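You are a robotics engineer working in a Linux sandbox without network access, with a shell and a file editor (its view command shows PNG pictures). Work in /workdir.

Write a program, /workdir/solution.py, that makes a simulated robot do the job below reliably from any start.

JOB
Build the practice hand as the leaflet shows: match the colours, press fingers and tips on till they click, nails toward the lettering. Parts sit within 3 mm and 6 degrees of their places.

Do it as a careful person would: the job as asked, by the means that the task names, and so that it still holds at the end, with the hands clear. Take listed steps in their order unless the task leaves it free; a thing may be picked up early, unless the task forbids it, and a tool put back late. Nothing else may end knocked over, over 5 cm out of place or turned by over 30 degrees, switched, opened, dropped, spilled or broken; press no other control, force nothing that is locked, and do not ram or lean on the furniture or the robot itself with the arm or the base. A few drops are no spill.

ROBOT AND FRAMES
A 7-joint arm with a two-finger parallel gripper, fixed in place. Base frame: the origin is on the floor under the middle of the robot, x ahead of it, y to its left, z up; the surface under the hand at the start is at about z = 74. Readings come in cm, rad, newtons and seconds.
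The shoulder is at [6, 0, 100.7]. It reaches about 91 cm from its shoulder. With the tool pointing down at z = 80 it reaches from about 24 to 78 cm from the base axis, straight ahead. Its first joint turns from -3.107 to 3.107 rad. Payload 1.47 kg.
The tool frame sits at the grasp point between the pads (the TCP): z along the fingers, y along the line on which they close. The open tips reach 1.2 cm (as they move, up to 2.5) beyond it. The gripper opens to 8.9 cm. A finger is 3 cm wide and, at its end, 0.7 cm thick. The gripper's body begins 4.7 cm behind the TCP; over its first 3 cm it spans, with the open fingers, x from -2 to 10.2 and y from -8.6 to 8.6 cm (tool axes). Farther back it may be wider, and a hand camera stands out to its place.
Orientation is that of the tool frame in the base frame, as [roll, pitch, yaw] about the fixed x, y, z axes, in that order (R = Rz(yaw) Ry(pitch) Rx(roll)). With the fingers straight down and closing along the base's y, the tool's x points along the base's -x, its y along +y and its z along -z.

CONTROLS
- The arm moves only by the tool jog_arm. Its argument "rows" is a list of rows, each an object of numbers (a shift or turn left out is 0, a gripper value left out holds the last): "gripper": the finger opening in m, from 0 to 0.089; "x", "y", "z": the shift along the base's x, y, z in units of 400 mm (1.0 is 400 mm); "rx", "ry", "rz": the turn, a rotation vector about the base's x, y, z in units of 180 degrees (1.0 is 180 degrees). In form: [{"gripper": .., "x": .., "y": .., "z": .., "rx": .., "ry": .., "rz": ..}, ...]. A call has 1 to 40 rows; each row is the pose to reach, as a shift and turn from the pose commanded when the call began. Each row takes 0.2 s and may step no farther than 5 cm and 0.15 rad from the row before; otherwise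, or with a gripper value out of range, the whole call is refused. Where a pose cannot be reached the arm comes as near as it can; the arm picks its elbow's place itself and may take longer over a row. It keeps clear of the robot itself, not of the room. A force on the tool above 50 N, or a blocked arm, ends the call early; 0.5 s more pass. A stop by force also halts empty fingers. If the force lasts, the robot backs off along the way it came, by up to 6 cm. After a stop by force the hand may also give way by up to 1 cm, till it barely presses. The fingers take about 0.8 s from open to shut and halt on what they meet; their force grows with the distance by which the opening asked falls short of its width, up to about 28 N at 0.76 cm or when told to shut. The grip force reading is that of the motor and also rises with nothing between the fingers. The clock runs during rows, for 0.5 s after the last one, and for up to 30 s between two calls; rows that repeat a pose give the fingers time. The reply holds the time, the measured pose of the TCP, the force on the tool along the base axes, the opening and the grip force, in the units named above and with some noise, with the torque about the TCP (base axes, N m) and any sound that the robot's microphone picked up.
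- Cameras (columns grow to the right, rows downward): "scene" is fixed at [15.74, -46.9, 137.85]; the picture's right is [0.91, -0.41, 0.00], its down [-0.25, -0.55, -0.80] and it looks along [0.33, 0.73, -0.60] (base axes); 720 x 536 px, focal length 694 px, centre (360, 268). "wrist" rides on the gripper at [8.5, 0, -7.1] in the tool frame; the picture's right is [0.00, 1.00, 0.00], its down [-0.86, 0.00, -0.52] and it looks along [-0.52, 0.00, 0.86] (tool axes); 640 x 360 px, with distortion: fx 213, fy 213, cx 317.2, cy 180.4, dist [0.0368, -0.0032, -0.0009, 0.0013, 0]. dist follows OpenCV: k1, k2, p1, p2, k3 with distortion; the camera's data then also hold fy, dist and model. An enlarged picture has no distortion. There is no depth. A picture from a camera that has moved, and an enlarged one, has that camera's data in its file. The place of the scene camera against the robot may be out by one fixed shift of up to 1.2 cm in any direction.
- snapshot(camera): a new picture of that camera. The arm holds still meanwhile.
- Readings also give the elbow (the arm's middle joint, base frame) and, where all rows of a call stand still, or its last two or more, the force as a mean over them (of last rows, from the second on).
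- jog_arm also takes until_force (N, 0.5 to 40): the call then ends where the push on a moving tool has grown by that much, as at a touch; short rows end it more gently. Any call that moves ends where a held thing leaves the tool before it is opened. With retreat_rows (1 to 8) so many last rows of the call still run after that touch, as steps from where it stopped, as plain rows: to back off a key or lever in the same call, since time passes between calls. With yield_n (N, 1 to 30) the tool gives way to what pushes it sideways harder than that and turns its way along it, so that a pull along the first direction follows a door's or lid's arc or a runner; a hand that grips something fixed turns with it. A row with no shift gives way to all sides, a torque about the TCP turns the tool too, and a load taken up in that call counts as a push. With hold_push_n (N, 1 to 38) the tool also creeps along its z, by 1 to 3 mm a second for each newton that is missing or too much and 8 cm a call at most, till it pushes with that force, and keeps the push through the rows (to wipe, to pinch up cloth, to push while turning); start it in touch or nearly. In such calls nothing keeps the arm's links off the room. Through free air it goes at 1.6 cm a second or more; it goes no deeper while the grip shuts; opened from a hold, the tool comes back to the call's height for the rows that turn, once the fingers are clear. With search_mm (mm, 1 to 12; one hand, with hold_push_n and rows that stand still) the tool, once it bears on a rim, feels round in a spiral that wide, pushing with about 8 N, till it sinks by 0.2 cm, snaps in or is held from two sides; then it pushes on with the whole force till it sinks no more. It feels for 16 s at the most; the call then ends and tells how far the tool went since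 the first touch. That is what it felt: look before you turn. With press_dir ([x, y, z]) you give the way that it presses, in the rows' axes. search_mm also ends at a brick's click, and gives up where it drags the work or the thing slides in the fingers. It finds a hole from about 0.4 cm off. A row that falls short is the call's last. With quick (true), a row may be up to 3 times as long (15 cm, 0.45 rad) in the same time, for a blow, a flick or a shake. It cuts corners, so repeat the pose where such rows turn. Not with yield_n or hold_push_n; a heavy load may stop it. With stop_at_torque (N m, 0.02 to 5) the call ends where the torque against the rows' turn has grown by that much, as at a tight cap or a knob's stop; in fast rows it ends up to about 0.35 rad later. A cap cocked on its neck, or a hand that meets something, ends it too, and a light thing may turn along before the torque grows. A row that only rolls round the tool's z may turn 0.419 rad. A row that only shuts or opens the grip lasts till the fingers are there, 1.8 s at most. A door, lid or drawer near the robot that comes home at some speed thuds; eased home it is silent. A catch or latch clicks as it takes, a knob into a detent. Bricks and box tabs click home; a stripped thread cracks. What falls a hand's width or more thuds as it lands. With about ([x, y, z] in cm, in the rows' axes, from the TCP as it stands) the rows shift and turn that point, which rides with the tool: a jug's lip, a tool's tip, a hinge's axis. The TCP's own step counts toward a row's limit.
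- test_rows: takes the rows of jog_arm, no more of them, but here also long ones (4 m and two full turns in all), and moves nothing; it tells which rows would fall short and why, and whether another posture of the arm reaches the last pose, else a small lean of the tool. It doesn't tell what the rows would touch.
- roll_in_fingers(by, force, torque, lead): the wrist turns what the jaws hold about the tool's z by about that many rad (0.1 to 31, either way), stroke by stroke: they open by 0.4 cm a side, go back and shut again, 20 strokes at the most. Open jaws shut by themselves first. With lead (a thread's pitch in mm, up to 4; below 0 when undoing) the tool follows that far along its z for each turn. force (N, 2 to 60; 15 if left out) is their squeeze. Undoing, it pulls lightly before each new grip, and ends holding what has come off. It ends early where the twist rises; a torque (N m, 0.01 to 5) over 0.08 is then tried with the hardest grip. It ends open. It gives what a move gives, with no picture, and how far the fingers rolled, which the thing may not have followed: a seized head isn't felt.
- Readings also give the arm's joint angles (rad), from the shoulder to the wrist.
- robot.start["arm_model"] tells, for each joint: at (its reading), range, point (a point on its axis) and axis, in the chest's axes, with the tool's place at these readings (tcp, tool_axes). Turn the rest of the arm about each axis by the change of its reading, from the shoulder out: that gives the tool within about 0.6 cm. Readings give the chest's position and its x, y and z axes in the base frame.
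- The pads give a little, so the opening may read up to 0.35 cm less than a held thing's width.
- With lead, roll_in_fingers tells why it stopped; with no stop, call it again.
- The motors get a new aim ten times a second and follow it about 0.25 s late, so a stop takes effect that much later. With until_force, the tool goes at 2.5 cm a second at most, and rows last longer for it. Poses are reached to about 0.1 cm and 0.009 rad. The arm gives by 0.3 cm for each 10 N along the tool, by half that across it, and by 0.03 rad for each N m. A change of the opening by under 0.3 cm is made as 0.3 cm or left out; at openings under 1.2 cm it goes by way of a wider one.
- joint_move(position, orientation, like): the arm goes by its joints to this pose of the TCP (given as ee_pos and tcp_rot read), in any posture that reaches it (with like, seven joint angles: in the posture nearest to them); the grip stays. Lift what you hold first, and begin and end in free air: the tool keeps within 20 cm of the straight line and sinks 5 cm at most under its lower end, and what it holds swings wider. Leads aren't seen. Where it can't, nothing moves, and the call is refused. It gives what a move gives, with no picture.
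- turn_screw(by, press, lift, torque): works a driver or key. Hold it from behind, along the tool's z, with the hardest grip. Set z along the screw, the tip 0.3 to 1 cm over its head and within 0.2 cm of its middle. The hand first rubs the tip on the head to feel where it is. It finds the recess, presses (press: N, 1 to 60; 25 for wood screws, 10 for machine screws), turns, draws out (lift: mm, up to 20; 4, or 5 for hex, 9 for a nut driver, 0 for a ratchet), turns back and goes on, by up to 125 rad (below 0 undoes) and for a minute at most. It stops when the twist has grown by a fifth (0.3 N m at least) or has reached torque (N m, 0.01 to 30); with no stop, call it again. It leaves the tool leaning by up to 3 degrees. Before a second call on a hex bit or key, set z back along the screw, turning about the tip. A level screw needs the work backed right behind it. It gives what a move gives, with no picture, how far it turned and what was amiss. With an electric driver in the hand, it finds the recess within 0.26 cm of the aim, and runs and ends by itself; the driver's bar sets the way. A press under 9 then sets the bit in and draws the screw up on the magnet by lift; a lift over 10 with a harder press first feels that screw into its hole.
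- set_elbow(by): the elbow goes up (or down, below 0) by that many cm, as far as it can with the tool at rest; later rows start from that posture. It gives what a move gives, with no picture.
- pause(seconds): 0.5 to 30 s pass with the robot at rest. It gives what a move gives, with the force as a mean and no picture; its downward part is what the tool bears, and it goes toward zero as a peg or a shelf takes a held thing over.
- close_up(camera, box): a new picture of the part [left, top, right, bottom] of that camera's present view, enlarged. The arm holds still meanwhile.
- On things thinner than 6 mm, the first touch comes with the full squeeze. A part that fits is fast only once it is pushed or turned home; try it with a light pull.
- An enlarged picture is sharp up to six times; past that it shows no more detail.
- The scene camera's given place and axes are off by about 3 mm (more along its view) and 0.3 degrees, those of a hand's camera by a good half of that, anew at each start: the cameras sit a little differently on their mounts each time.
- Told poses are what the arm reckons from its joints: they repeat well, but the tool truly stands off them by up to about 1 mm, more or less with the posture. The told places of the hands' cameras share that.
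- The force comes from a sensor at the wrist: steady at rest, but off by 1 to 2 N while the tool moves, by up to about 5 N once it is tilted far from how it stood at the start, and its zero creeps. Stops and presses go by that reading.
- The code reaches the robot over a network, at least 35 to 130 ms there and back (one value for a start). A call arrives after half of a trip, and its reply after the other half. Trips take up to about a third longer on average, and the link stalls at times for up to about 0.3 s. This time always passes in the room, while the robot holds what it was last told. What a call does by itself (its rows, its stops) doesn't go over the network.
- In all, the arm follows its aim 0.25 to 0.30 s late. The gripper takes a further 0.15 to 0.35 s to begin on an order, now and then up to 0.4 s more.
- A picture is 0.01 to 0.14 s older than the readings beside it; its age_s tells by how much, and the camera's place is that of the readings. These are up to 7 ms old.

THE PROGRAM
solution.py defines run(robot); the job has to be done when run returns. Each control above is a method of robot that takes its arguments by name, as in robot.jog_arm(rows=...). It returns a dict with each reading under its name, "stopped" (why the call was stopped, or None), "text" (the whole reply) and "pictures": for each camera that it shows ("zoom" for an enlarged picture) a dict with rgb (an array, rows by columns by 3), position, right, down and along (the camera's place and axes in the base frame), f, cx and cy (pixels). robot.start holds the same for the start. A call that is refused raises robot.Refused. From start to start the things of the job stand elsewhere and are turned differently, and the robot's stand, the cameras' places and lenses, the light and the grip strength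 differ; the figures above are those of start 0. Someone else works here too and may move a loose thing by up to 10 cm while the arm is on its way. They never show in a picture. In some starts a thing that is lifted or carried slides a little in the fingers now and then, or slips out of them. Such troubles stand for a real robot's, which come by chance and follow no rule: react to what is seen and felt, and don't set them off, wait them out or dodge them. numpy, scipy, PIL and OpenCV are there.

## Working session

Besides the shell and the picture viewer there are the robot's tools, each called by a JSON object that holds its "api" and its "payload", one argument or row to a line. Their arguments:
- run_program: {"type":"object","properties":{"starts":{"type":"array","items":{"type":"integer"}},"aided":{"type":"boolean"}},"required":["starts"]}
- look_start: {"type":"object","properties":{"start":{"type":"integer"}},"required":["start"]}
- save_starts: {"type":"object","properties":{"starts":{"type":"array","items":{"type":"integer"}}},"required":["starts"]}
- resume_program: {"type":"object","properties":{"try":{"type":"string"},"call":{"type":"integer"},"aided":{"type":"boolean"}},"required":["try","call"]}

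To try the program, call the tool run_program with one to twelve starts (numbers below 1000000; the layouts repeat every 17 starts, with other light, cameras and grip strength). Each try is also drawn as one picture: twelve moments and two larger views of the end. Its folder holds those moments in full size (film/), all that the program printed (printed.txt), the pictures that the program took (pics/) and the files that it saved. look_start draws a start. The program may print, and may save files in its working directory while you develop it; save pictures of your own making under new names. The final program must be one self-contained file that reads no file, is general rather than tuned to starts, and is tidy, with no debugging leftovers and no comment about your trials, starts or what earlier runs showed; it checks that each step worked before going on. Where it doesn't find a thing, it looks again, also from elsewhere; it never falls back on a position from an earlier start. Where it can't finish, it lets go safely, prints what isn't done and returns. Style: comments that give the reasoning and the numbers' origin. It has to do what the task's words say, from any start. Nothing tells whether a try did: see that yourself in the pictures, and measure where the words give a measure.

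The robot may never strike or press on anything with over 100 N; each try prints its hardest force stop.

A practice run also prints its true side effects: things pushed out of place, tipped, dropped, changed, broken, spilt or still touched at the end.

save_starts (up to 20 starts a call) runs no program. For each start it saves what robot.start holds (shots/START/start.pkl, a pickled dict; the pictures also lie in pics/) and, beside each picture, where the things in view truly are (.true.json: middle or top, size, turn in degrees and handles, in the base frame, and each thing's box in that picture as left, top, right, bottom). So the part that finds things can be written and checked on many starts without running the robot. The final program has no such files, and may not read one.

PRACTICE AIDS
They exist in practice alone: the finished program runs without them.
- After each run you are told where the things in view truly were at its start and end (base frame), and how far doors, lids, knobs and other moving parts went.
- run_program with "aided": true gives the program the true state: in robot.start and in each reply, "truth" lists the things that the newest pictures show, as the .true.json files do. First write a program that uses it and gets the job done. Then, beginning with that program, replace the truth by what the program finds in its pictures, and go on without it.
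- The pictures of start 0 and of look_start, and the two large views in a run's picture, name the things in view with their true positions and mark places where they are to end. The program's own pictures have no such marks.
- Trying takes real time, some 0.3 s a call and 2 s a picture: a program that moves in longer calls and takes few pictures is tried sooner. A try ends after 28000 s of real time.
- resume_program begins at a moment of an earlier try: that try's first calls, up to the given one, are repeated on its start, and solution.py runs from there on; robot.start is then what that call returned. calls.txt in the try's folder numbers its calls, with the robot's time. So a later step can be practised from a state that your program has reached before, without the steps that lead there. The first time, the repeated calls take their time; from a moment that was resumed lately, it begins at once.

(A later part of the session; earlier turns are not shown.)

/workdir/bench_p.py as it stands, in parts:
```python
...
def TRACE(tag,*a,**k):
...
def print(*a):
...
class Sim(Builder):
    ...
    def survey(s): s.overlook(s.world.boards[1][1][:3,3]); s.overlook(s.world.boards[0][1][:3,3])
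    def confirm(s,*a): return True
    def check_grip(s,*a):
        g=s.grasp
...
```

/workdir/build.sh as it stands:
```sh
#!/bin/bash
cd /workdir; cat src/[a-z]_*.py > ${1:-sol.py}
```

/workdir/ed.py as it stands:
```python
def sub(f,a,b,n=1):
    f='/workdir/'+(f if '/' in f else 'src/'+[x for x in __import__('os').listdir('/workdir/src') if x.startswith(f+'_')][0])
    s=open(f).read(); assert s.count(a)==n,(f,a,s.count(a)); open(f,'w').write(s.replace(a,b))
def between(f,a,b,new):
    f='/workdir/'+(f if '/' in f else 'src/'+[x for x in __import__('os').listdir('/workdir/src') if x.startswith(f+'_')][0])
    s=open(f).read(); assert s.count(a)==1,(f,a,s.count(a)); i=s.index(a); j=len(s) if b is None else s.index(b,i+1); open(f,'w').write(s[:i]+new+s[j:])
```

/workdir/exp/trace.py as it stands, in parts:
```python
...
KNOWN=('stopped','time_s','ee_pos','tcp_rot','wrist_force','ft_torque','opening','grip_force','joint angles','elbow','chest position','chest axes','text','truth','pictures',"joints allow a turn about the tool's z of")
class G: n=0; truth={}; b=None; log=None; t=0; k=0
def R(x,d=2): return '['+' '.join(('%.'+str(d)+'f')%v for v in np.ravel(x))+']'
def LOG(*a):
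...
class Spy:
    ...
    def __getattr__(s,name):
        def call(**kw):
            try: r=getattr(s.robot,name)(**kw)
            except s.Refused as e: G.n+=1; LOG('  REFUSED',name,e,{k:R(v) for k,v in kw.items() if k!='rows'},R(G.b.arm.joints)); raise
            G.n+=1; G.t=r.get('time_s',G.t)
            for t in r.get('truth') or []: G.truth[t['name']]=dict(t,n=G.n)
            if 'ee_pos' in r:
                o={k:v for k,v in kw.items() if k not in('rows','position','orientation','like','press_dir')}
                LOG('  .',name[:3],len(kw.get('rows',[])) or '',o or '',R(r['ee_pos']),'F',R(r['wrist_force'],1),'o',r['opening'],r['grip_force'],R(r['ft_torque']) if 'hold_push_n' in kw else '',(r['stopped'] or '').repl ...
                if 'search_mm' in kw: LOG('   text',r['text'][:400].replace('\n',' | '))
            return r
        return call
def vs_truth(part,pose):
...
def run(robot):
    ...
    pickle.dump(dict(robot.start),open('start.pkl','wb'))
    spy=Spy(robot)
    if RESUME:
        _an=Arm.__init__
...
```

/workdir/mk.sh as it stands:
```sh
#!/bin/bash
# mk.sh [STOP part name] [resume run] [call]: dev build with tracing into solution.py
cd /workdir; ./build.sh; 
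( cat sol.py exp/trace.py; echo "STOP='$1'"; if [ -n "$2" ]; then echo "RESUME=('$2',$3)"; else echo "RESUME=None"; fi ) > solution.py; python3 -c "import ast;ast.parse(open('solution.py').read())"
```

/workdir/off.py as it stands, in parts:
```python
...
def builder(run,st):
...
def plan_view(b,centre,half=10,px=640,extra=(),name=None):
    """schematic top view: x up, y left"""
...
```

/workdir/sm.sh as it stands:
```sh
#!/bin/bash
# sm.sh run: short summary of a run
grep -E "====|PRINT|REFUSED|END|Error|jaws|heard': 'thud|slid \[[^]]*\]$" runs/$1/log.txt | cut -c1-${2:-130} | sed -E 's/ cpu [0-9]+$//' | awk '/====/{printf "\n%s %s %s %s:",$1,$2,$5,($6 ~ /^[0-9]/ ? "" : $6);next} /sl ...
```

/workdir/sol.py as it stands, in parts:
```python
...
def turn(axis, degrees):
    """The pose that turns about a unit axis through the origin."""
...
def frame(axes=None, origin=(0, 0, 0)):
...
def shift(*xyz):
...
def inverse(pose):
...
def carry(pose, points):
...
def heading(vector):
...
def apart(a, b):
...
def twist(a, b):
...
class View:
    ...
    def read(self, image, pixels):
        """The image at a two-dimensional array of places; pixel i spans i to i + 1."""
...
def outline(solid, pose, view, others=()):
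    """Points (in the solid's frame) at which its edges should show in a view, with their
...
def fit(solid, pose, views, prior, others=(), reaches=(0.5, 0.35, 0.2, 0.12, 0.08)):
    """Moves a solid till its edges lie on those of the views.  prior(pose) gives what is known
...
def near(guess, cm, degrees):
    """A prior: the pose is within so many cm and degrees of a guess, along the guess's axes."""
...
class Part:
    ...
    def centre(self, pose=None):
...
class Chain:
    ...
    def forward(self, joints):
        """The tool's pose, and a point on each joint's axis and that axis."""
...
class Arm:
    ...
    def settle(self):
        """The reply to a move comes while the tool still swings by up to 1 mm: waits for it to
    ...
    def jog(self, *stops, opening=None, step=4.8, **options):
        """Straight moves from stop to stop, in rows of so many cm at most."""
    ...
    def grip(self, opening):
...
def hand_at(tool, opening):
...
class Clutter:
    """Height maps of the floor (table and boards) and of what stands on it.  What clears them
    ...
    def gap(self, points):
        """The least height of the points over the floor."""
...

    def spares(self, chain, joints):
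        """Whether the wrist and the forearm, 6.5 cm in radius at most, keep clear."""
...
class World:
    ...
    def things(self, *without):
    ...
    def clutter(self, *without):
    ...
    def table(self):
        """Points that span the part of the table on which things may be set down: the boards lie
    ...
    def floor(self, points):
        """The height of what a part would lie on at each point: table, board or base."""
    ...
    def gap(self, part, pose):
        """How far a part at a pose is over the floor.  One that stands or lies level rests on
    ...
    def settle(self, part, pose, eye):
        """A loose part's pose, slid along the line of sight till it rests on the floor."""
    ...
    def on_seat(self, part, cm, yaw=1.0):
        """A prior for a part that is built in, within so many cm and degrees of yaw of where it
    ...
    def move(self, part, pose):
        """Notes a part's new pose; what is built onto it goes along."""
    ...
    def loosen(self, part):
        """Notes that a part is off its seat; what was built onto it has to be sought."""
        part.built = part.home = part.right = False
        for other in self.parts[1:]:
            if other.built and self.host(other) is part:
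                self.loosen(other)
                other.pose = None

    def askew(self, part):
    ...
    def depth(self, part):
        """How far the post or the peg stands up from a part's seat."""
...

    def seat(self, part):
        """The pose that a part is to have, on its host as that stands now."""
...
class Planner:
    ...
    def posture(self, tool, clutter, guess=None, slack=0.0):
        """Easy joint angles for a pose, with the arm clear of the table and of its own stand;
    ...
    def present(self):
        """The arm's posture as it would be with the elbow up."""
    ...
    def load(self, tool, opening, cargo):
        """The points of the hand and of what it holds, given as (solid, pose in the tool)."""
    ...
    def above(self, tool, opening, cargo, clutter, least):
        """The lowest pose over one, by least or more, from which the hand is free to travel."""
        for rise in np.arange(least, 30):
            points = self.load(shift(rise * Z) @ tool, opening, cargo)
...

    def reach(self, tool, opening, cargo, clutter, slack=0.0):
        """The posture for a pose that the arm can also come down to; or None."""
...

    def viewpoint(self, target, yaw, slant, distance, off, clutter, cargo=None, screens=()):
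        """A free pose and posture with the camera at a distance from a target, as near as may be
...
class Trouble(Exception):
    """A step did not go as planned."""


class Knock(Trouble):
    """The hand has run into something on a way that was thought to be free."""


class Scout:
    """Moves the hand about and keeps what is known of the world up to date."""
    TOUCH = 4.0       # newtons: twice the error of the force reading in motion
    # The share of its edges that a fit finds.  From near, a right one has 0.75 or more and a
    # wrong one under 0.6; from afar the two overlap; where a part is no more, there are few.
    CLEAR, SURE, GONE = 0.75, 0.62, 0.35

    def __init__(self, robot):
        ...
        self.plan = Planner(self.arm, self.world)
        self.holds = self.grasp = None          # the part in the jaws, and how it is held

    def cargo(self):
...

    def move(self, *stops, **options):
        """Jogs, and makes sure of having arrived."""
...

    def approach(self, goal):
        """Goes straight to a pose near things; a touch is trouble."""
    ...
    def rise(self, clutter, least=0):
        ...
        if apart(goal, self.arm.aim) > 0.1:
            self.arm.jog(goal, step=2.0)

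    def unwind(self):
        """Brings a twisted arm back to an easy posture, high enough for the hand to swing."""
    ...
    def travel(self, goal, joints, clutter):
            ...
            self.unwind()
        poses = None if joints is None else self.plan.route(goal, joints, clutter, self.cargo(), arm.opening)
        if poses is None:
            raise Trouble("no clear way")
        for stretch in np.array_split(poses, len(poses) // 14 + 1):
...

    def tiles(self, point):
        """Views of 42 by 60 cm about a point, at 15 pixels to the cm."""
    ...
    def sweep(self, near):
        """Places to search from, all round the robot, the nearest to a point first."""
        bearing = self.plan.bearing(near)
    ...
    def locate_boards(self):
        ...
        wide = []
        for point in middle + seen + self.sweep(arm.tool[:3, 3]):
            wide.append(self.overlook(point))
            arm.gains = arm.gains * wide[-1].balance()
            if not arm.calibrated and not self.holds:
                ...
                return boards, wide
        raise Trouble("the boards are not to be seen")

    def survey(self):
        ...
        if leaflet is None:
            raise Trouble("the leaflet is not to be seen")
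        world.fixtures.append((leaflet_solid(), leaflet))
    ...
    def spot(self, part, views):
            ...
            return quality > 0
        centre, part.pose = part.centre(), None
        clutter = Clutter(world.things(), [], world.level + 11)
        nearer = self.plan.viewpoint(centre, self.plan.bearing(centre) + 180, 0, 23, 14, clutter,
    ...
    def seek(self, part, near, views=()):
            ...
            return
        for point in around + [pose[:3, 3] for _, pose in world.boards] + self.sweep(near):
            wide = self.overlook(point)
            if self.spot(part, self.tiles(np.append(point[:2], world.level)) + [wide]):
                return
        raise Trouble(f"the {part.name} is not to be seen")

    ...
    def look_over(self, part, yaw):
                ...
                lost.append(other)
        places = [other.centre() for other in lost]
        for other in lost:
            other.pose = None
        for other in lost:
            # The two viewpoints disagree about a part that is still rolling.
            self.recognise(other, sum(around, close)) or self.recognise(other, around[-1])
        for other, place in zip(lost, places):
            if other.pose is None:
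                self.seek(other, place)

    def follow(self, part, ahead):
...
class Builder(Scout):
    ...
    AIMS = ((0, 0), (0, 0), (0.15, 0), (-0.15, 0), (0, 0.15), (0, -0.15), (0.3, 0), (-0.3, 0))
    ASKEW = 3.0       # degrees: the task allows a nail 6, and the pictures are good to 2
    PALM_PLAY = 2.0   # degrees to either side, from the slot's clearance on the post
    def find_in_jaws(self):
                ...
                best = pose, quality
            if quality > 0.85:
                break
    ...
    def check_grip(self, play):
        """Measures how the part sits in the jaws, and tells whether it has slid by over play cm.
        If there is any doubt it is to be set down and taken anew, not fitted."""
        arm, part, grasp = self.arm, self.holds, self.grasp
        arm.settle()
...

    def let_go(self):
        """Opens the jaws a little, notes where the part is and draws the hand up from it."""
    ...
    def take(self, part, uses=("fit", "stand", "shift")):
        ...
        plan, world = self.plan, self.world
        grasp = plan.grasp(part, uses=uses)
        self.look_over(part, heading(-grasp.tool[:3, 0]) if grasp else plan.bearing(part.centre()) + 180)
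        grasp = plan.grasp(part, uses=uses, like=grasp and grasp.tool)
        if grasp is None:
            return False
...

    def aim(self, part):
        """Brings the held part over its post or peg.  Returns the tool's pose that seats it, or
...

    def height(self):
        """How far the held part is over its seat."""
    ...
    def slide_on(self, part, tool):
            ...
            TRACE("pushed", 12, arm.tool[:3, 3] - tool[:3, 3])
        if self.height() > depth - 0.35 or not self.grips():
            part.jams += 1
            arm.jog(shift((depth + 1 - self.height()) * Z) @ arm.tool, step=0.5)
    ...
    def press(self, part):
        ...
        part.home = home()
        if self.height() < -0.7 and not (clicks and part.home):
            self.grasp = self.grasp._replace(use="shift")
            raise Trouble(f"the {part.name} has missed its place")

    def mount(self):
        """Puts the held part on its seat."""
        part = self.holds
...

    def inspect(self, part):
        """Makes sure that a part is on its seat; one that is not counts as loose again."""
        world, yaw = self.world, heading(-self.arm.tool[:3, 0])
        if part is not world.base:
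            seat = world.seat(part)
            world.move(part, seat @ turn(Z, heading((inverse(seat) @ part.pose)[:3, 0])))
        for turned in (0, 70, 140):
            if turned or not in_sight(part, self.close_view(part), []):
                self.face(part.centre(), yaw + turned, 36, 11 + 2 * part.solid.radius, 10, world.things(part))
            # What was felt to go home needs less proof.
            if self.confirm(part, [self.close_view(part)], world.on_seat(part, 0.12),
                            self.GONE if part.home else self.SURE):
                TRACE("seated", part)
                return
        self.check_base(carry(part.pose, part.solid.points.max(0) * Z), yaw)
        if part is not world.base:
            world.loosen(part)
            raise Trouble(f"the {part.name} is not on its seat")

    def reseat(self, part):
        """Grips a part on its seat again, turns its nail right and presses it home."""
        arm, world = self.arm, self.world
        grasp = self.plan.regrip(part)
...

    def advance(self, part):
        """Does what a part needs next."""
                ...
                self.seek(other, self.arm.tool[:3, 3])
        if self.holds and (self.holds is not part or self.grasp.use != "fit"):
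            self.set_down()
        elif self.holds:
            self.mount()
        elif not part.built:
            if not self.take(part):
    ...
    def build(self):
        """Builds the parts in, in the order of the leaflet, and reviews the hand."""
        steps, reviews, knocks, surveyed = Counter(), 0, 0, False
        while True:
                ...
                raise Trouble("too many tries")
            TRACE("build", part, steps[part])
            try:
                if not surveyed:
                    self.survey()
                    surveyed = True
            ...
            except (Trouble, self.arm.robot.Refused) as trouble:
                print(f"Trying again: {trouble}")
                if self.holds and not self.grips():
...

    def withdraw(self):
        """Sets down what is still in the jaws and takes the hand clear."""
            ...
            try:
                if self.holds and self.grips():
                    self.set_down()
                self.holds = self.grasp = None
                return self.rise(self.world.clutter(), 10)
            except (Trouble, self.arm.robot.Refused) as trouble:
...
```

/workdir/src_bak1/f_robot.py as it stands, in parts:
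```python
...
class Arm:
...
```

```bash
cd /workdir && cat > /tmp/e3.py <<'E'
from ed import *
sub('g','''    def spares(self, chain, joints):''','''    def lack(self, points, margin):
        """How far the points have to rise to keep a margin from the things and 1.5 cm from the floor."""
        cells = self.cells(points)
        tops = self.tops[self.MARGINS.index(margin)][cells]
        return np.max(np.maximum(tops + margin, self.floor[cells] + 1.5) - points[:, 2])

    def spares(self, chain, joints):''')
between('h','''        for rise in np.arange(least, 30):''','''    def reach(''','''        lack = clutter.lack(self.load(tool, opening, cargo), 1.0)
        return shift((least + max(0, np.ceil(lack - least))) * Z) @ tool

''')
sub('h','''    def viewpoint(self''','''    def skim(self, goal, joints, clutter, cargo, opening):
        """The poses of a way for a held part, or None.  It goes straight and follows the height
        of what is under it: a round part that falls far may roll off the table."""
        start, first = self.arm.aim, self.present()
        change = joints - first
        shares = np.linspace(0, 1, 4 + int(2 * apart(start, goal) + np.abs(change).max() / 0.06))

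        def poses(shares, places):
            return [frame(self.chain.forward(first + share * change)[0][:3, :3], place)
                    for share, place in zip(shares, places)]

        def rows(tools):        # at 15 cm a second; downward at 10
            return np.cumsum([0] + [max(apart(a, b) / 3, twist(a, b) / 7, (a[2, 3] - b[2, 3]) / 2)
                                    for a, b in zip(tools, tools[1:])])

        ways = []
        for along in (shares, 3 * shares - 2, 3 * shares):      # it turns on the way, first or last
            places = start[:3, 3] + np.outer(np.clip(along, 0, 1), (goal - start)[:3, 3])
            needs = [tool[2, 3] + clutter.lack(self.load(tool, opening, cargo), 2.0)
                     for tool in poses(shares, places)]
            needs = np.array([max(needs[0], start[2, 3]), *needs[1:-1], max(needs[-1], goal[2, 3])])
            marks = rows(poses(shares, places * [1, 1, 0]))
            places[:, 2] = np.max(needs - 3.5 * np.abs(marks[:, None] - marks), axis=1)
            track = np.column_stack([[0, *shares, 1], [start[:3, 3], *places, goal[:3, 3]]])
            marks = rows(poses(track[:, 0], track[:, 1:]))
            track = np.column_stack([np.interp(np.linspace(0, marks[-1], int(marks[-1]) + 2)[1:-1], marks, column)
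                                     for column in track.T])
            ways.append(poses(track[:, 0], track[:, 1:]) + [goal])
        for way in sorted(ways, key=lambda way: sum(tool[2, 3] - self.world.level for tool in way)):
            angles = first
            for tool in way:
                angles, before = self.posture(tool, clutter, angles, 0.2), angles
                if angles is None or np.abs(angles - before).max() > 0.5:
                    break
            else:
                return way

    def viewpoint(self''')
sub('i','''        poses = None if joints is None else self.plan.route(goal, joints, clutter, self.cargo(), arm.opening)
        if poses is None:
''','''        way = goal, joints, clutter, self.cargo(), arm.opening
        poses = joints is not None and (self.holds and self.plan.skim(*way) or self.plan.route(*way))
        if not poses:
''')
# the look at the seat comes before the part is taken
between('j','''    def aim(self, part):''','''    def height(self):''','''    def sight(self, part, grasp):
        """Looks at a part's post or peg from straight above, where an error of height does no
        harm, with the hand turned as it will be when it brings the part."""
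        arm, world = self.arm, self.world
        host, top = world.host(part), world.peg_top(part)
        tool = self.plan.seats(part, grasp, world.clutter(part), 0.12)[0][0]
        self.check_base(top, heading(-tool[:3, 0]), world.things())
        view = arm.view(world.peg_top(part), 3.5 if host.kind == "finger" else 6.5)
        self.trust(host, view, 0.2)

    def trust(self, host, view, cm):
        """Makes sure that what a part goes onto is within about so many cm of where it was, if
        the view shows it."""
        shows = len(outline(host.solid, host.pose, view, self.world.things(host) + self.carried())[0]) > 25
        if shows and not self.confirm(host, [view], self.world.on_seat(host, cm), self.GONE):
            host.right = False
            raise Trouble(f"the {host.name} has moved")

    def aim(self, part):
        """Brings the held part over its post or peg, and takes both in one picture, so that the
        camera's errors cancel.  Returns the tool's pose that seats the part."""
        world, host = self.world, self.world.host(part)

        def seat():
            seats = self.plan.seats(part, self.grasp, world.clutter(), 0.12)
            if not seats:
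                raise Trouble(f"the seat of the {part.name} is out of reach")
            return seats[0]

        self.hover(*seat(), world.depth(part) + 1.4)
        if self.check_grip(0.15) and part.doubts < 3:
            part.doubts += 1
            raise Trouble(f"the {part.name} has slid in the jaws")
        self.trust(host, self.arm.view(world.peg_top(part), 3.5 if host.kind == "finger" else 5), 0.06)
        return seat()[0]

''')
sub('g','''    def seat(self, part):''','''    def peg_top(self, part):
        return carry(self.seat(part), self.depth(part) * Z)

    def seat(self, part):''')
sub('j','''        grasp = plan.grasp(part, uses=uses)
        self.look_over(''','''        grasp = plan.grasp(part, uses=uses)
        if grasp and grasp.use == "fit":
            self.sight(part, grasp)
        self.look_over(''')
between('j','''        """Puts the held part on its seat."""''','''    def inspect(''','''        """Puts the held part on its seat.  After any trouble it is set down and taken anew: a
        slide along the camera's line of sight hardly shows."""
        part = self.holds
        self.grasp = self.grasp._replace(use="shift")
        tool = self.aim(part)
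        self.arm.clicks = 0
        self.slide_on(part, tool)
        self.press(part)
        self.let_go()
        part.pose, part.built = self.world.seat(part), True

''')
sub('j','''        if self.height() < -0.7 and not (clicks and part.home):
            self.grasp = self.grasp._replace(use="shift")
''','''        if self.height() < -0.7 and not (clicks and part.home):
''')
between('j','''        """Measures how the part sits in the jaws''','''    def let_go(''','''        """Measures how the part sits in the jaws.  Tells whether it has slid by over play cm, or
        can't be made out."""
        arm, part, grasp = self.arm, self.holds, self.grasp
        arm.settle()
        if not self.grips():
            raise Trouble(f"the {part.name} is not in the jaws")
        guess = arm.tool @ grasp.held
        view = self.close_view(part, guess)
        view.shaded = 0.5           # between the jaws the colours are dim
        pose, quality = fit(part.solid, guess, [view], in_jaws(part, arm.tool, grasp.held),
                            reaches=(0.25, 0.2, 0.12, 0.1, 0.08))
        TRACE("held", part, pose, quality, guess, views=[view])
        if quality < self.PLAIN or np.linalg.norm(part.centre(pose) - part.centre(guess)) > play:
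            found, better = self.find_in_jaws()
            if better > quality + 0.08:
                pose, quality = found, better
        pose = pose if quality > self.SURE else guess
        self.grasp = grasp._replace(held=inverse(arm.tool) @ pose)
        return quality < 0.7 or np.linalg.norm(part.centre(pose) - part.centre(guess)) > play

''')
sub('j',"            if quality > 0.85:","            if quality > self.PLAIN:")
sub('j','''    ASKEW = 3.0 ''','''    PLAIN = 0.85      # a part that sits in the jaws as thought shows this share of its edges
    ASKEW = 3.0 ''')
E
./x /tmp/e3.py; grep -n "check_grip\|doubts" src/*.py
```

```text
src/d_find.py:16:        self.doubts = 0           # how often it has seemed to slide in the jaws
src/j_build.py:49:    def check_grip(self, play):
src/j_build.py:128:            if not self.check_grip(0.3):
src/j_build.py:150:        if self.check_grip(0.5):
src/j_build.py:191:        if self.check_grip(0.15) and part.doubts < 3:
src/j_build.py:192:            part.doubts += 1
```

```bash
cd /workdir && cat > /tmp/e4.py <<'E'
from ed import *
sub('j','''        """Measures how the part sits in the jaws.  Tells whether it has slid by over play cm, or
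        can't be made out."""
''','''        """Measures how the part sits in the jaws, and tells whether it has slid by over play cm.
        If there is any doubt it is to be set down and taken anew, not fitted."""
''')
sub('j','''        self.grasp = grasp._replace(held=inverse(arm.tool) @ pose)
        return quality < 0.7 or np.linalg.norm(part.centre(pose) - part.centre(guess)) > play
''','''        slid = np.linalg.norm(part.centre(pose) - part.centre(guess)) > play
        if (slid or quality < 0.7) and grasp.use == "fit" and part.doubts < 3:
            grasp, part.doubts = grasp._replace(use="shift"), part.doubts + 1
        self.grasp = grasp._replace(held=inverse(arm.tool) @ pose)
        return slid
''')
sub('j','''        if self.check_grip(0.15) and part.doubts < 3:
            part.doubts += 1
            raise Trouble(f"the {part.name} has slid in the jaws")
''','''        self.check_grip(0.15)
        if self.grasp.use != "fit":
            raise Trouble(f"the {part.name} has slid in the jaws")
''')
sub('j','''        """Puts the held part on its seat.  After any trouble it is set down and taken anew: a
        slide along the camera's line of sight hardly shows."""
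        part = self.holds
        self.grasp = self.grasp._replace(use="shift")
''','''        """Puts the held part on its seat."""
        part = self.holds
''')
between('j','''    def inspect(self, part):''','''    def reseat(''','''    def inspect(self, part):
        """Makes sure that a part is on its seat; one that is not counts as loose again."""
        world, yaw = self.world, heading(-self.arm.tool[:3, 0])
        # A tip that is not pressed home may stand proud by up to 9 mm.
        proud = 0.45 * (part.kind == "tip" and not part.home)
        if part is not world.base:
            seat = world.seat(part) @ shift(proud * Z)
            world.move(part, seat @ turn(Z, heading((inverse(seat) @ part.pose)[:3, 0])))
        for turned in (0, 70, 140):
            if turned or not in_sight(part, self.close_view(part), []):
                self.face(part.centre(), yaw + turned, 36, 11 + 2 * part.solid.radius, 10, world.things(part))
            prior = near(part.pose, [0.05, 0.05, proud], [1, 1, 5]) if proud else world.on_seat(part, 0.12)
            # What was felt to go home needs less proof.
            if self.confirm(part, [self.close_view(part)], prior, self.GONE if part.home else self.SURE):
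                TRACE("seated", part)
                return
        self.check_base(carry(part.pose, part.solid.points.max(0) * Z), yaw)
        if part is not world.base:
            world.loosen(part)
            raise Trouble(f"the {part.name} is not on its seat")

''')
sub('g','''        """Notes that a part is off its seat; what was built onto it has to be sought."""
        part.built = part.home = part.right = False
        for other in self.parts[1:]:
            if other.built and self.host(other) is part:
                self.loosen(other)
                other.pose = None
''','''        """Notes that a part is off its seat, and with it what was built onto it."""
        part.built = part.home = part.right = False
        part.pose = None
        for other in self.parts[1:]:
            if other.built and self.host(other) is part:
                self.loosen(other)
''')
between('j','''    def advance(self, part):''','''        if self.holds and (self.holds is not part''','''    def lose(self):
        """Deals with a part that has slipped.  If it still hangs in the jaws, it is lowered till
        it touches something.  If it was right over its peg, it may have fallen onto that."""
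        arm, world, part = self.arm, self.world, self.holds
        self.last = (arm.tool @ self.grasp.held)[:3, 3]
        self.holds = self.grasp = None
        arm.grip(0.0)
        if arm.opening > 0.3:
            lowest = world.clutter().gap(hand_at(arm.tool, arm.opening)) - 0.5
            arm.jog(shift(-lowest * Z) @ arm.tool, step=0.5, until_force=self.TOUCH)
        arm.grip(arm.opening + 2.5)
        if world.host(part).built and np.linalg.norm((self.last - world.peg_top(part))[:2]) < 0.6:
            part.pose, part.built = world.seat(part), True

    def advance(self, part):
        """Does what a part needs next."""
        world = self.world
        if self.holds and not self.grips():
            self.lose()
        for other in world.parts:
            if other.pose is None and other is not self.holds:
                self.seek(other, self.last)
''')
between('j','''        steps, reviews, knocks, surveyed =''','''            TRACE("build"''','''        steps, troubles, reviews, surveyed = Counter(), Counter(), 0, False
        while True:
            part = next((part for part in self.world.parts if not part.right), None)
            if part is None and reviews == 3:
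                return
            steps[part] += 1
            if steps[part] > 60:        # an untroubled part takes five steps at the most
                raise Trouble("too many tries")
''')
between('j','''                print(f"Trying again: {trouble}")''','''    def withdraw(''','''                troubles[part, str(trouble)] += 1
                if troubles[part, str(trouble)] > getattr(trouble, "retries", Trouble.retries):
                    raise
                print(f"Trying again: {trouble}")
                # A slide in the jaws along the camera's line of sight hardly shows: take it anew.
                if self.holds and self.grasp.use == "fit":
                    self.grasp = self.grasp._replace(use="shift")
                if isinstance(trouble, Knock):      # then nothing is certain any more
                    surveyed = False
                    self.arm.jog(shift(10 * Z) @ self.arm.tool, step=1.0, until_force=15)

''')
sub('i','''    """A step did not go as planned."""


class Knock(Trouble):
    """The hand has run into something on a way that was thought to be free."""
''','''    """A step did not go as planned."""
    retries = 10


class Knock(Trouble):
    """The hand has run into something on a way that was thought to be free."""
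    retries = 2


class Missing(Trouble):
    """A search of the whole table has not turned a thing up."""
    retries = 2
''')
sub('i','''raise Trouble("the boards are not''','''raise Missing("the boards are not''')
sub('i','''raise Trouble("the leaflet is not''','''raise Missing("the leaflet is not''')
sub('i','''raise Trouble(f"the {part.name} is not to be seen")''','''raise Missing(f"the {part.name} is not to be seen")''')
sub('i','''    def tiles(self, point):''','''    def overlooks(self, points):
        """Yields each of the points that the camera gets over, with the view from there."""
        for point in points:
            try:
                yield np.append(point[:2], self.world.level), self.overlook(point)
            except Knock:
                raise
            except Trouble as trouble:
                print(f"Looking from elsewhere: {trouble}")

    def tiles(self, point):''')
sub('i','''        for point in middle + seen + self.sweep(arm.tool[:3, 3]):
            wide.append(self.overlook(point))
''','''        for _, view in self.overlooks(middle + seen + self.sweep(arm.robot.start["ee_pos"])):
            wide.append(view)
''')
sub('i','''        for point in around + [pose[:3, 3] for _, pose in world.boards] + self.sweep(near):
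            wide = self.overlook(point)
            if self.spot(part, self.tiles(np.append(point[:2], world.level)) + [wide]):
''','''        boards = [pose[:3, 3] for _, pose in world.boards]
        for point, wide in self.overlooks(around + boards + self.sweep(np.mean(boards, axis=0))):
            if self.spot(part, self.tiles(point) + [wide]):
''')
sub('i','''"""Places to search from, all round the robot, the nearest to a point first."""''','''"""Places to search from, on an arc about the robot, the nearest to a point first."""''')
sub('i','''        self.holds = self.grasp = None          # the part in the jaws, and how it is held
''','''        self.holds = self.grasp = None          # the part in the jaws, and how it is held
''')
E
./x /tmp/e4.py; sed -n 1,40p src/d_find.py; grep -n "def near" -A14 src/*.py
```

```text
# ---------------------------------------------------------------- recognising the parts

class Part:
    """A part of the kit and what is known about it."""

    def __init__(self, kind, colour, solid):
        self.kind, self.colour, self.solid = kind, colour, solid
        self.name = f"{colour} {kind}" if colour else kind
        self.pose = None          # where it was last seen; None while it is not known
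        self.built = False        # on its post or peg
        self.home = False         # felt to be all the way down, and heard to click if it should
        self.misses = []          # tool poses at which taking it from there has failed
        self.right = False        # seen on its seat after that
        self.doubts = 0           # how often it has seemed to slide in the jaws
        self.jams = 0             # how often it has failed to go on
        # Points just within each piece: they must show the piece's colour from any side.
        self.probes = {}
        for own, corners in zip(solid.colours, solid.corners):
            if own:
                extremes = corners[np.unique(np.argmax(block(*[(-1, 0, 1)] * 3) @ corners.T, axis=1))]
                self.probes.setdefault(own, []).extend(0.85 * extremes + 0.15 * corners.mean(0))

    def centre(self, pose=None):
        return carry(self.pose if pose is None else pose, self.solid.middle)

    def stands(self):
        return angle(self.pose[:3, 2], Z) < 30


def make_parts():
    """The parts in the order of the leaflet."""
    def both(colours):
        return ([Part("finger", c, finger_solid(c)) for c in colours]
                + [Part("tip", c, tip_solid(c)) for c in colours])
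    return ([Part("base", None, base_solid()), Part("ring", None, ring_solid()),
             Part("palm", None, palm_solid())] + both(COLOURS[:1]) + both(COLOURS[1:]))


src/c_vision.py:239:def near(guess, cm, degrees):
src/c_vision.py-240-    """A prior: the pose is within so many cm and degrees of a guess, along the guess's axes."""
src/c_vision.py-241-    back = inverse(guess)
src/c_vision.py-242-
src/c_vision.py-243-    def prior(pose):
src/c_vision.py-244-        local = back @ pose
src/c_vision.py-245-        return np.hstack([local[:3, 3] / cm, np.degrees(cv2.Rodrigues(local[:3, :3])[0][:, 0]) / degrees])
src/c_vision.py-246-    return prior
```

```bash
cd /workdir && cat > /tmp/e5.py <<'E'
from ed import *
sub('d','''        self.built = False        # on''','''        self.last = None          # the place at which it was lost from sight or from the jaws
        self.built = False        # on''')
sub('d','''        self.misses = []          # tool poses at which taking it from there has failed
        self.right = False        # seen on its seat after that
''','''        self.right = False        # seen on its seat after that
        self.misses = []          # tool poses at which taking it or setting it down has failed
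''')
sub('d','''    def stands(self):''','''    def forget(self):
        self.pose, self.last = None, self.centre()

    def stands(self):''')
sub('g',"        part.pose = None\n        for other in self.parts[1:]:","        part.forget()\n        for other in self.parts[1:]:")
sub('i','''        places = [other.centre() for other in lost]
        for other in lost:
            other.pose = None
''','''        for other in lost:
            other.forget()
''')
sub('i','''        for other, place in zip(lost, places):
            if other.pose is None:
                self.seek(other, place)
''','''        for other in lost:
            if other.pose is None:
                self.seek(other, other.last)
''')
sub('i','''        centre, part.pose = part.centre(), None
        clutter = Clutter(world.things(), [], world.level + 11)''','''        centre, part.pose = part.centre(), None
        clutter = Clutter(world.things(), [], world.level + 11)''')
sub('j','''        self.last = (arm.tool @ self.grasp.held)[:3, 3]''','''        part.last = part.centre(arm.tool @ self.grasp.held)''')
sub('j','''(self.last - world.peg_top(part))[:2]) < 0.6:''','''(part.last - part.centre(world.seat(part)))[:2]) < 0.6:''')
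sub('j','''        if self.holds and not self.grips():
            self.lose()
        for other in world.parts:
            if other.pose is None and other is not self.holds:
                self.seek(other, self.last)
''','''        for other in world.parts:
            if other.pose is None and other is not self.holds:
                self.seek(other, other.last)
''')
sub('j','''            try:
                if not surveyed:''','''            try:
                if self.holds and not self.grips():
                    self.lose()
                if not surveyed:''')
sub('j','''        if not self.grips():
            raise Trouble(f"the {part.name} is not in the jaws")
        guess''','''        self.check_hold()
        guess''')
between('i','''    def move(self, *stops''','''    def approach(''','''    def check_hold(self):
        if self.holds and not self.grips():
            raise Trouble(f"the {self.holds.name} has slipped from the jaws")

    def move(self, *stops, **options):
        """Jogs, and makes sure of having arrived."""
        arm = self.arm
        arm.jog(*stops, **options)
        self.check_hold()
        stopped = arm.reply["stopped"]
        if stopped or apart(arm.tool, stops[-1]) > 0.5 or twist(arm.tool, stops[-1]) > 3:
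            # A call also ends short of the robot's own body, and where a held part slides far.
            harmless = (not stopped or "until_force" in options
                        or "robot's body" in stopped or "left the tool" in stopped)
            raise (Trouble if harmless else Knock)(stopped or "the arm falls short")

''')
sub('i','''            self.arm.jog(goal, step=2.0)
''','''            self.arm.jog(goal, step=2.0)
            self.check_hold()
''')
sub('j','''        if self.height() > depth - 0.35 or not self.grips():
''','''        self.check_hold()
        if self.height() > depth - 0.35:
''')
sub('j','''                if self.holds and self.grips():
                    self.set_down()
                self.holds = self.grasp = None
                return''','''                if self.holds:
                    self.set_down() if self.grips() else self.lose()
                return''')
sub('./bench_p.py',"    def confirm(s,*a): return True","    def confirm(s,*a): return True\n    def trust(s,*a): pass")
E
./x /tmp/e5.py; ./build.sh; grep -n "stands()" src/*.py; time python3 bench_p.py real 0 8
```

```text
real 0 ok cpu 36 grasps 21 shifts 1 J1 0.81   | fit rows 168 hi 97 h*r 1627 cm 439 | stand rows 213 hi 5 h*r 526 cm 158 | shift rows 10 hi 2 h*r 39 cm 24
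real 1 ok cpu 54 grasps 25 shifts 3 J1 1.80   | fit rows 241 hi 107 h*r 2050 cm 544 | stand rows 281 hi 5 h*r 662 cm 184 | shift rows 44 hi 12 h*r 175 cm 82
real 2 ok cpu 44 grasps 23 shifts 2 J1 0.92   | fit rows 191 hi 89 h*r 1647 cm 461 | stand rows 234 hi 12 h*r 600 cm 167 | shift rows 13 hi 0 h*r 38 cm 30
real 3 ok cpu 67 grasps 26 shifts 4 J1 1.38   | fit rows 269 hi 101 h*r 2008 cm 535 | stand rows 262 hi 0 h*r 551 cm 201 | shift rows 31 hi 0 h*r 68 cm 79
real 4 ok cpu 62 grasps 25 shifts 3 J1 1.67   | fit rows 240 hi 99 h*r 1957 cm 518 | stand rows 247 hi 3 h*r 594 cm 168 | shift rows 26 hi 0 h*r 48 cm 54
real 5 ok cpu 48 grasps 23 shifts 1 J1 1.66   | fit rows 205 hi 114 h*r 1902 cm 415 | stand rows 271 hi 5 h*r 699 cm 235 | shift rows 0 hi 0 h*r 0 cm 0
real 6 ok cpu 49 grasps 24 shifts 2 J1 1.54   | fit rows 205 hi 88 h*r 1716 cm 512 | stand rows 242 hi 19 h*r 696 cm 214 | shift rows 9 hi 0 h*r 19 cm 21
real 7 ok cpu 45 grasps 22 shifts 1 J1 1.63   | fit rows 194 hi 99 h*r 1733 cm 495 | stand rows 228 hi 2 h*r 526 cm 182 | shift rows 5 hi 0 h*r 4 cm 9
real	3m29.125s
user	6m37.711s
sys	0m7.968s
```

```bash
cd /workdir && cat > /tmp/e6.py <<'E'
from ed import *
sub('./exp/trace.py','''        def call(**kw):
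''','''        def call(**kw):
            b=G.b
            if FAULT and b and b.holds and b.holds.pose is None and name=='jog_arm' and 'hold_push_n' not in kw and 'gripper' not in kw['rows'][0] and G.faults<FAULT[1] and (kw.get('until_force') is None or b.grasp.use=='fit' and len(kw['rows'])<6):
                k=int(G.rng.geometric(FAULT[0]*(2.5 if b.grasp.use=='fit' else 1)))-1
                if k<len(kw['rows']):
                    G.faults+=1; rows=[dict(r) for r in kw['rows'][:k+3]]
                    for r in rows[k:]: r['gripper']=min(0.089,(b.arm.opening+0.8)/100)
                    r=call(**dict(kw,rows=rows+rows[-1:])) if k else call(rows=[dict(z=0.0,gripper=rows[0]['gripper'])]*2)
                    LOG('FAULT',b.holds.name,b.grasp.use,'row',k,'of',len(kw['rows']),'thud' in str(r.get('heard')))
                    r=dict(call(rows=[dict(z=0.0,gripper=0.0)])); r['stopped']='the held thing left the tool'; return r
''')
sub('./exp/trace.py',"class G: n=0;","class G: faults=0; rng=None; n=0;")
sub('./exp/trace.py',"    spy=Spy(robot)\n","    spy=Spy(robot); G.rng=np.random.default_rng(int(robot.start['pictures']['wrist']['rgb'].sum())%100000)\n")
sub('./mk.sh','''echo "STOP='$1'";''','''echo "STOP='$1'"; echo "FAULT=${FAULT:-None}";''')
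sub('./sm.sh','====|PRINT|','====|FAULT|PRINT|')
E
./x /tmp/e6.py; FAULT="(0.012,10)" ./mk.sh ""; tail -3 solution.py
```

```text
STOP=''
FAULT=(0.012,10)
RESUME=None
```

{"api": "run_program", "payload": {
  "starts": [198,197,189],
  "aided": true
}}

```text
start 198: the program ran to its end; ended at 1586 s after 1336 calls; force stops 0; side effects: none; picture: runs/033_start198/film.png
truly, at the start (base frame, cm): hand base middle [48.7, 22.3, 76.7], turned 166.0 degrees; wrist ring middle [39.2, 39.3, 75.3], turned -35.0 degrees; plastic palm middle [49.5, 49.9, 79.8], turned 157.0 degrees; plastic thumb middle [43.7, -3.8, 75.8], turned -105.0 degrees; red nailed fingertip middle [57.7, -17.4, 74.9], turned -62.0 degrees; orange pegged finger middle [50.9, -2.1, 75.7], turned 98.0 degrees; orange nailed fingertip middle [47.1, -13.8, 74.8], turned -97.0 degrees; green pegged finger middle [59.5, 5.7, 75.7], turned -27.0 degrees; green nailed fingertip middle [55.2, -14.2, 74.9], turned 169.0 degrees; blue pegged finger middle [56.7, -11.5, 75.7], turned 1.0 degrees; blue nailed fingertip middle [33.6, 4.5, 74.9], turned -88.0 degrees; purple pegged finger middle [47.3, -3.9, 75.7], turned 173.0 degrees; purple nailed fingertip middle [42.9, -17.5, 74.8], turned -149.0 degrees; parts board middle [48.0, -2.0, 74.8], turned -90.0 degrees; practice hand leaflet middle [75.6, 16.3, 87.3], turned -93.0 degrees; parts board middle [50.3, 42.1, 75.2], turned -91.0 degrees
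truly, at the end (base frame, cm): hand base middle [48.7, 22.3, 76.7], turned 166.0 degrees; wrist ring middle [48.7, 22.4, 76.5], turned 166.0 degrees; plastic palm middle [50.0, 22.1, 82.2], turned 166.0 degrees; plastic thumb middle [54.7, 20.9, 84.5], turned -44.0 degrees; red nailed fingertip middle [54.7, 21.0, 86.8], turned 167.0 degrees; orange pegged finger middle [51.9, 21.6, 88.9], turned -159.0 degrees; orange nailed fingertip middle [51.9, 21.6, 92.2], turned 166.0 degrees; green pegged finger middle [49.7, 22.1, 89.5], turned -52.0 degrees; green nailed fingertip middle [49.8, 22.2, 93.4], turned 166.0 degrees; blue pegged finger middle [47.6, 22.6, 89.1], turned -150.0 degrees; blue nailed fingertip middle [47.6, 22.7, 92.7], turned 167.0 degrees; purple pegged finger middle [45.5, 23.1, 88.2], turned -84.0 degrees; purple nailed fingertip middle [45.5, 23.2, 90.8], turned 168.0 degrees; practice hand leaflet middle [75.6, 16.3, 87.3], turned -93.0 degrees; parts board middle [50.3, 42.1, 75.2], turned -91.0 degrees; parts board middle [48.0, -2.0, 74.8], turned -90.0 degrees
Trying again: the red tip has slipped from the jaws
Trying again: the orange finger has slipped from the jaws
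Trying again: the orange finger has slipped from the jaws
Trying again: the orange tip has slipped from the jaws
Trying again: the green tip has slipped from the jaws
Trying again: the green tip is not on its seat
Trying again: the green tip has slipped from the jaws
The hand is built.

start 197: the program ran to its end; ended at 1589 s after 1374 calls; force stops 0; side effects: none; picture: runs/033_start197/film.png
truly, at the start (base frame, cm): hand base middle [49.0, 26.0, 76.7], turned -17.0 degrees; wrist ring middle [41.5, 40.4, 75.5], turned 145.0 degrees; plastic palm middle [44.3, 53.2, 79.8], turned 87.0 degrees; plastic thumb middle [45.0, -0.8, 75.8], turned -57.0 degrees; red nailed fingertip middle [57.0, -10.9, 74.9], turned 12.0 degrees; orange pegged finger middle [50.6, 2.4, 75.9], turned 96.0 degrees; orange nailed fingertip middle [44.7, -8.1, 74.9], turned -120.0 degrees; green pegged finger middle [45.6, 14.3, 74.9], turned -86.0 degrees; green nailed fingertip middle [51.3, -9.7, 74.8], turned 147.0 degrees; blue pegged finger middle [53.1, -5.7, 75.7], turned -107.0 degrees; blue nailed fingertip middle [35.9, 6.7, 75.6], turned -17.0 degrees; purple pegged finger middle [55.9, 0.2, 75.6], turned -128.0 degrees; purple nailed fingertip middle [37.2, -2.2, 75.5], turned 138.0 degrees; parts board middle [44.4, 46.9, 75.2], turned -93.0 degrees; practice hand leaflet middle [75.6, 33.0, 87.3], turned -99.0 degrees
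truly, at the end (base frame, cm): hand base middle [49.0, 26.0, 76.7], turned -17.0 degrees; wrist ring middle [49.0, 26.1, 76.5], turned 163.0 degrees; plastic palm middle [47.6, 26.5, 82.2], turned -19.0 degrees; plastic thumb middle [43.1, 28.1, 84.5], turned 33.0 degrees; red nailed fingertip middle [43.1, 28.0, 86.8], turned -17.0 degrees; orange pegged finger middle [45.8, 27.1, 88.9], turned -102.0 degrees; orange nailed fingertip middle [45.8, 27.1, 92.2], turned -20.0 degrees; green pegged finger middle [47.9, 26.4, 89.5], turned -32.0 degrees; green nailed fingertip middle [47.9, 26.4, 93.4], turned -18.0 degrees; blue pegged finger middle [50.0, 25.7, 89.1], turned 170.0 degrees; blue nailed fingertip middle [50.0, 25.6, 92.7], turned -19.0 degrees; purple pegged finger middle [52.1, 24.9, 88.2], turned -140.0 degrees; purple nailed fingertip middle [52.1, 24.9, 90.8], turned -19.0 degrees; practice hand leaflet middle [75.6, 33.0, 87.3], turned -99.0 degrees; parts board middle [48.0, 3.1, 74.8], turned -90.0 degrees
Trying again: the ring has slipped from the jaws
Trying again: the ring has slipped from the jaws
Trying again: the palm has slipped from the jaws
Trying again: the red finger has slipped from the jaws
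Trying again: the red finger has slid in the jaws
Trying again: the red tip has slipped from the jaws
Trying again: the red tip has slipped from the jaws
Trying again: the red tip has slipped from the jaws
Trying again: the red tip is not on its seat
Trying again: the green finger has slipped from the jaws
Trying again: the green finger has slipped from the jaws
The hand is built.

start 189: the program ran to its end; ended at 626 s after 482 calls; force stops 0; side effects: none; picture: runs/033_start189/film.png
truly, at the start (base frame, cm): hand base middle [49.6, 19.7, 76.7], turned -35.0 degrees; wrist ring middle [45.6, 51.0, 75.5], turned -29.0 degrees; plastic palm middle [50.1, 37.9, 79.8], turned 167.0 degrees; plastic thumb middle [47.3, 1.6, 75.8], turned -68.0 degrees; red nailed fingertip middle [40.8, 1.0, 76.6], turned -90.0 degrees; orange pegged finger middle [45.0, -17.2, 74.9], turned 73.0 degrees; orange nailed fingertip middle [51.9, -3.5, 75.6], turned -39.0 degrees; green pegged finger middle [40.4, 5.2, 75.7], turned -156.0 degrees; green nailed fingertip middle [37.3, -3.2, 75.6], turned -65.0 degrees; blue pegged finger middle [52.2, -7.6, 75.7], turned -62.0 degrees; blue nailed fingertip middle [52.0, 4.9, 75.6], turned -24.0 degrees; purple pegged finger middle [56.1, -14.3, 74.8], turned -53.0 degrees; purple nailed fingertip middle [45.6, -10.1, 75.5], turned -88.0 degrees; parts board middle [48.0, -2.0, 74.8], turned -90.0 degrees
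truly, at the end (base frame, cm): hand base middle [49.6, 19.6, 76.7], turned -35.0 degrees; wrist ring middle [49.7, 19.6, 76.5], turned -36.0 degrees; plastic palm middle [48.6, 20.4, 82.2], turned -35.0 degrees; plastic thumb middle [44.6, 23.2, 84.5], turned 99.0 degrees; red nailed fingertip middle [44.6, 23.2, 86.8], turned -37.0 degrees; orange pegged finger middle [50.1, 11.5, 74.9], turned -97.0 degrees; orange nailed fingertip middle [51.9, -3.6, 75.7], turned -38.0 degrees; green pegged finger middle [40.4, 5.2, 75.7], turned -155.0 degrees; green nailed fingertip middle [37.4, -3.3, 75.7], turned -63.0 degrees; blue pegged finger middle [52.2, -7.6, 75.7], turned -63.0 degrees; blue nailed fingertip middle [52.1, 4.9, 75.7], turned -23.0 degrees; purple pegged finger middle [56.1, -14.3, 74.8], turned -53.0 degrees; purple nailed fingertip middle [45.6, -10.2, 75.6], turned -87.0 degrees; parts board middle [48.0, -2.0, 74.8], turned -90.0 degrees; practice hand leaflet middle [75.5, 21.7, 87.3], turned -89.0 degrees; parts board middle [47.6, 42.4, 75.2], turned -91.0 degrees
Trying again: the palm has slipped from the jaws
Trying again: the palm has slipped from the jaws
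Trying again: the orange finger has slipped from the jaws
Trying again: no way to take the orange finger
Trying again: no way to take the orange finger
Trying again: no way to take the orange finger
Trying again: no way to take the orange finger
Trying again: no way to take the orange finger
Trying again: no way to take the orange finger
Trying again: no way to take the orange finger
Trying again: no way to take the orange finger
Trying again: no way to take the orange finger
Trying again: no way to take the orange finger
Giving up: no way to take the orange finger
Not done: orange finger, green finger, blue finger, purple finger, orange tip, green tip, blue tip, purple tip
```

```bash
cd /workdir; for s in 198 197 189; do grep -E "FAULT|recognise" runs/033_start$s/log.txt | awk '/FAULT/{print; f=1; next} f{print "     ",$0; f=0}' | cut -c1-140; done; ls runs/033_start189/ov | tail -4;  ls runs/033_start189/state | sort -n | tail -14 | tr '\n' ' '; cat off.py | head -60
```

```text
263 t303 FAULT red tip fit row 0 of 2 False
268 t309 FAULT red tip fit row 1 of 10 False
269 t310 FAULT red tip fit row 6 of 10 False
      280 t319 recognise red tip [0.79] T(0) d[-0.10 -0.00 -1.05] tilt 0/0 yaw 119/141
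390 t454 FAULT orange finger stand row 5 of 13 False
      403 t467 recognise orange finger [0.89, 0.34] T(0) d[-0.11 -0.06 -0.35] tilt 91/91 yaw 45/45
452 t526 FAULT orange finger stand row 5 of 14 False
      465 t539 recognise orange finger [0.97, 0.41] T(0) d[-0.05 -0.11 -0.30] tilt 92/91 yaw 29/29
807 t960 FAULT orange tip stand row 4 of 7 False
808 t961 FAULT orange tip stand row 3 of 10 False
      821 t974 recognise orange tip [0.81, 0.47, 0.46] T(0) d[-0.05 0.01 0.10] tilt 91/92 yaw -7/-5
942 t1121 FAULT green tip fit row 5 of 8 True
      968 t1147 recognise green tip [0.81, 0.8, 0.5] T(0) d[0.02 -0.20 -0.31] tilt 88/91 yaw 50/58
987 t1169 FAULT green tip shift row 0 of 3 False
994 t1179 FAULT green tip shift row 1 of 7 False
      1005 t1190 recognise green tip [0.66, 0.59] T(0) d[-0.03 -0.13 -0.42] tilt 93/92 yaw -148/-115
102 t109 FAULT ring fit row 3 of 12 False
      113 t120 recognise ring [1.0, 1.0, 0.99, 0.42] T(0) d[-0.38 -0.05 -0.51] tilt 12/0 yaw -77/105
142 t149 FAULT ring fit row 2 of 3 False
187 t198 FAULT palm fit row 0 of 3 False
227 t240 FAULT red finger stand row 7 of 10 False
      239 t252 recognise red finger [0.82] T(0) d[-0.22 0.47 0.22] tilt 94/94 yaw -82/-59
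258 t272 FAULT red finger stand row 0 of 2 False
366 t400 FAULT red tip stand row 0 of 12 False
      378 t412 recognise red tip [0.77, 0.75, 0.71, 0.71] T(0) d[-0.16 0.14 -0.67] tilt 98/90 yaw 15/12
432 t480 FAULT red tip fit row 9 of 13 False
      445 t494 recognise red tip [0.72, 0.71, 0.55, 0.43] T(0) d[-0.17 0.16 -0.19] tilt 96/93 yaw -160/-150
506 t569 FAULT red tip fit row 2 of 3 True
      534 t598 recognise red tip [0.89, 0.87, 0.86, 0.42] T(0) d[-0.07 0.06 -1.09] tilt 91/90 yaw 93/95
746 t844 FAULT green finger fit row 8 of 10 False
      757 t852 recognise green finger [0.96] T(0) d[-0.27 -0.04 -0.39] tilt 81/81 yaw -163/8
776 t873 FAULT green finger stand row 1 of 2 False
      788 t885 recognise green finger [0.99, 0.42] T(0) d[-0.33 0.05 -0.37] tilt 85/81 yaw -165/7
103 t123 FAULT palm fit row 0 of 12 False
      115 t134 recognise palm [0.98] T(0) d[-0.12 0.09 -0.07] tilt 0/0 yaw -116/-116
136 t161 FAULT palm fit row 8 of 13 False
      148 t173 recognise palm [0.96] T(0) d[-0.15 -0.01 -0.07] tilt 0/0 yaw -50/-50
354 t415 FAULT orange finger fit row 0 of 2 False
360 t424 FAULT orange finger fit row 3 of 9 False
      371 t433 recognise orange finger [0.96, 0.42] T(0) d[-0.02 -0.13 -1.06] tilt 91/91 yaw -101/-97
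0471_c_orange-finger_0.jpg
0481_c_blue-tip_0.jpg
0481_c_green-tip_0.jpg
0481_c_orange-finger_0.jpg
327.pkl 335.pkl 357.pkl 361.pkl 381.pkl 391.pkl 401.pkl 411.pkl 421.pkl 431.pkl 441.pkl 451.pkl 461.pkl 471.pkl # offline access to a run's saved state
import sys,types,pickle,glob,os
src=open('/workdir/sol.py').read()+open('/workdir/exp/trace.py').read()+"STOP=None\nRESUME=None\n"
exec(compile(src,'sol+trace','exec'),globals())
from mont import mont
class Fake:
    Refused=RuntimeError
    def __init__(s,run): s.start=pickle.load(open(f'/workdir/runs/{run}/start.pkl','rb'))
def builder(run,st):
    G.log=sys.stdout
    b=Builder(Fake(run))
    if not isinstance(st,dict): st=pickle.load(open(f'/workdir/runs/{run}/state/{st}.pkl','rb'))
    restore(b,st); b.arm.tool,b.arm.joints,b.arm.opening=st['tool'],st['joints'],st['opening']; return b
def part(b,name): return next(p for p in b.world.parts if p.name==name)
def views_of(d):
    return [View(dict(rgb=cv2.imdecode(v['jpg'],1)[:,:,::-1],f=v['f'],cx=v['c'][0],cy=v['c'][1]),v['pose'],d['state']['gains'],[(jaws_solid(v['hand'][0]),v['hand'][1]),(knuckles_solid(v['hand'][0]),v['hand'][1])] if v['hand'] else []) for v in d['views']]
def fitfile(run,pat):
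    f=sorted(glob.glob(f'/workdir/runs/{run}/fits/{pat}*'))[-1]; d=pickle.load(open(f,'rb')); G.truth=d['truth']; return builder(run,d['state']),views_of(d),d
def draw(v,things,others=()):
    im=np.clip(v.rgb[:,:,::-1],0,255).astype(np.uint8).copy()
    for i,(so,T) in enumerate(things):
        try: P,n,c=outline(so,T,v,[t for k,t in enumerate(things) if k!=i]+list(others))
        except Exception: continue
        for p in v.project(carry(T,P)): im[int(p[1]),int(p[0]):int(p[0])+2]=(255,255,0)
    return im
PAL=dict(red=(0,0,255),orange=(0,128,255),green=(0,200,0),blue=(255,60,0),purple=(200,0,160),gold=(0,255,255),board=(130,130,40),skin=(200,190,255),wood=(30,60,90),white=(255,255,255),black=(60,60,60))
def classes(view):
    S=np.stack([view.share(c) for c in PAL]); im=np.array(list(PAL.values()),np.uint8)[S.argmax(0)]; im[S.max(0)<0.5]=0; return im
np.set_printoptions(precision=2,suppress=True,linewidth=200)
def plan_view(b,centre,half=10,px=640,extra=(),name=None):
    """schematic top view: x up, y left"""
    im=np.full((px,px,3),(90,150,190),np.uint8); k=px/2/half
    def P(p): p=np.asarray(p); return np.round(16*np.stack([px/2-(p[...,1]-centre[1])*k,px/2-(p[...,0]-centre[0])*k],-1)).astype(np.int32)
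    pieces=[]
    for so,T in b.world.boards+b.world.things():
        for col,c in zip(so.colours,so.corners): c=carry(T,c); pieces.append((c[:,2].max(),col,c))
    for z,col,c in sorted(pieces,key=lambda t:t[0]):
        h=cv2.convexHull(P(c)); cv2.fillConvexPoly(im,h,PAL.get(col,(90,90,90)),cv2.LINE_AA,4); cv2.polylines(im,[h],True,(0,0,0),1,cv2.LINE_AA,4)
    for so,T in extra:
        for c in so.corners: cv2.polylines(im,[cv2.convexHull(P(carry(T,c)))],True,(255,255,255),1,cv2.LINE_AA,4)
    if name: cv2.imwrite(name,im)
    return im
```

```bash
cd /workdir && cat > /tmp/v.py <<'E'
exec(open('/workdir/off.py').read())
b=builder('033_start189',471); p=part(b,'orange finger')
a=plan_view(b,p.centre(),14,480)
im=cv2.imread('runs/033_start189/ov/0481_c_orange-finger_0.jpg'); im=cv2.resize(im,(853,480))
cv2.imwrite('/workdir/view/a.png',np.hstack([a,im]))
E
./x /tmp/v.py
```

```text
(no output)
```

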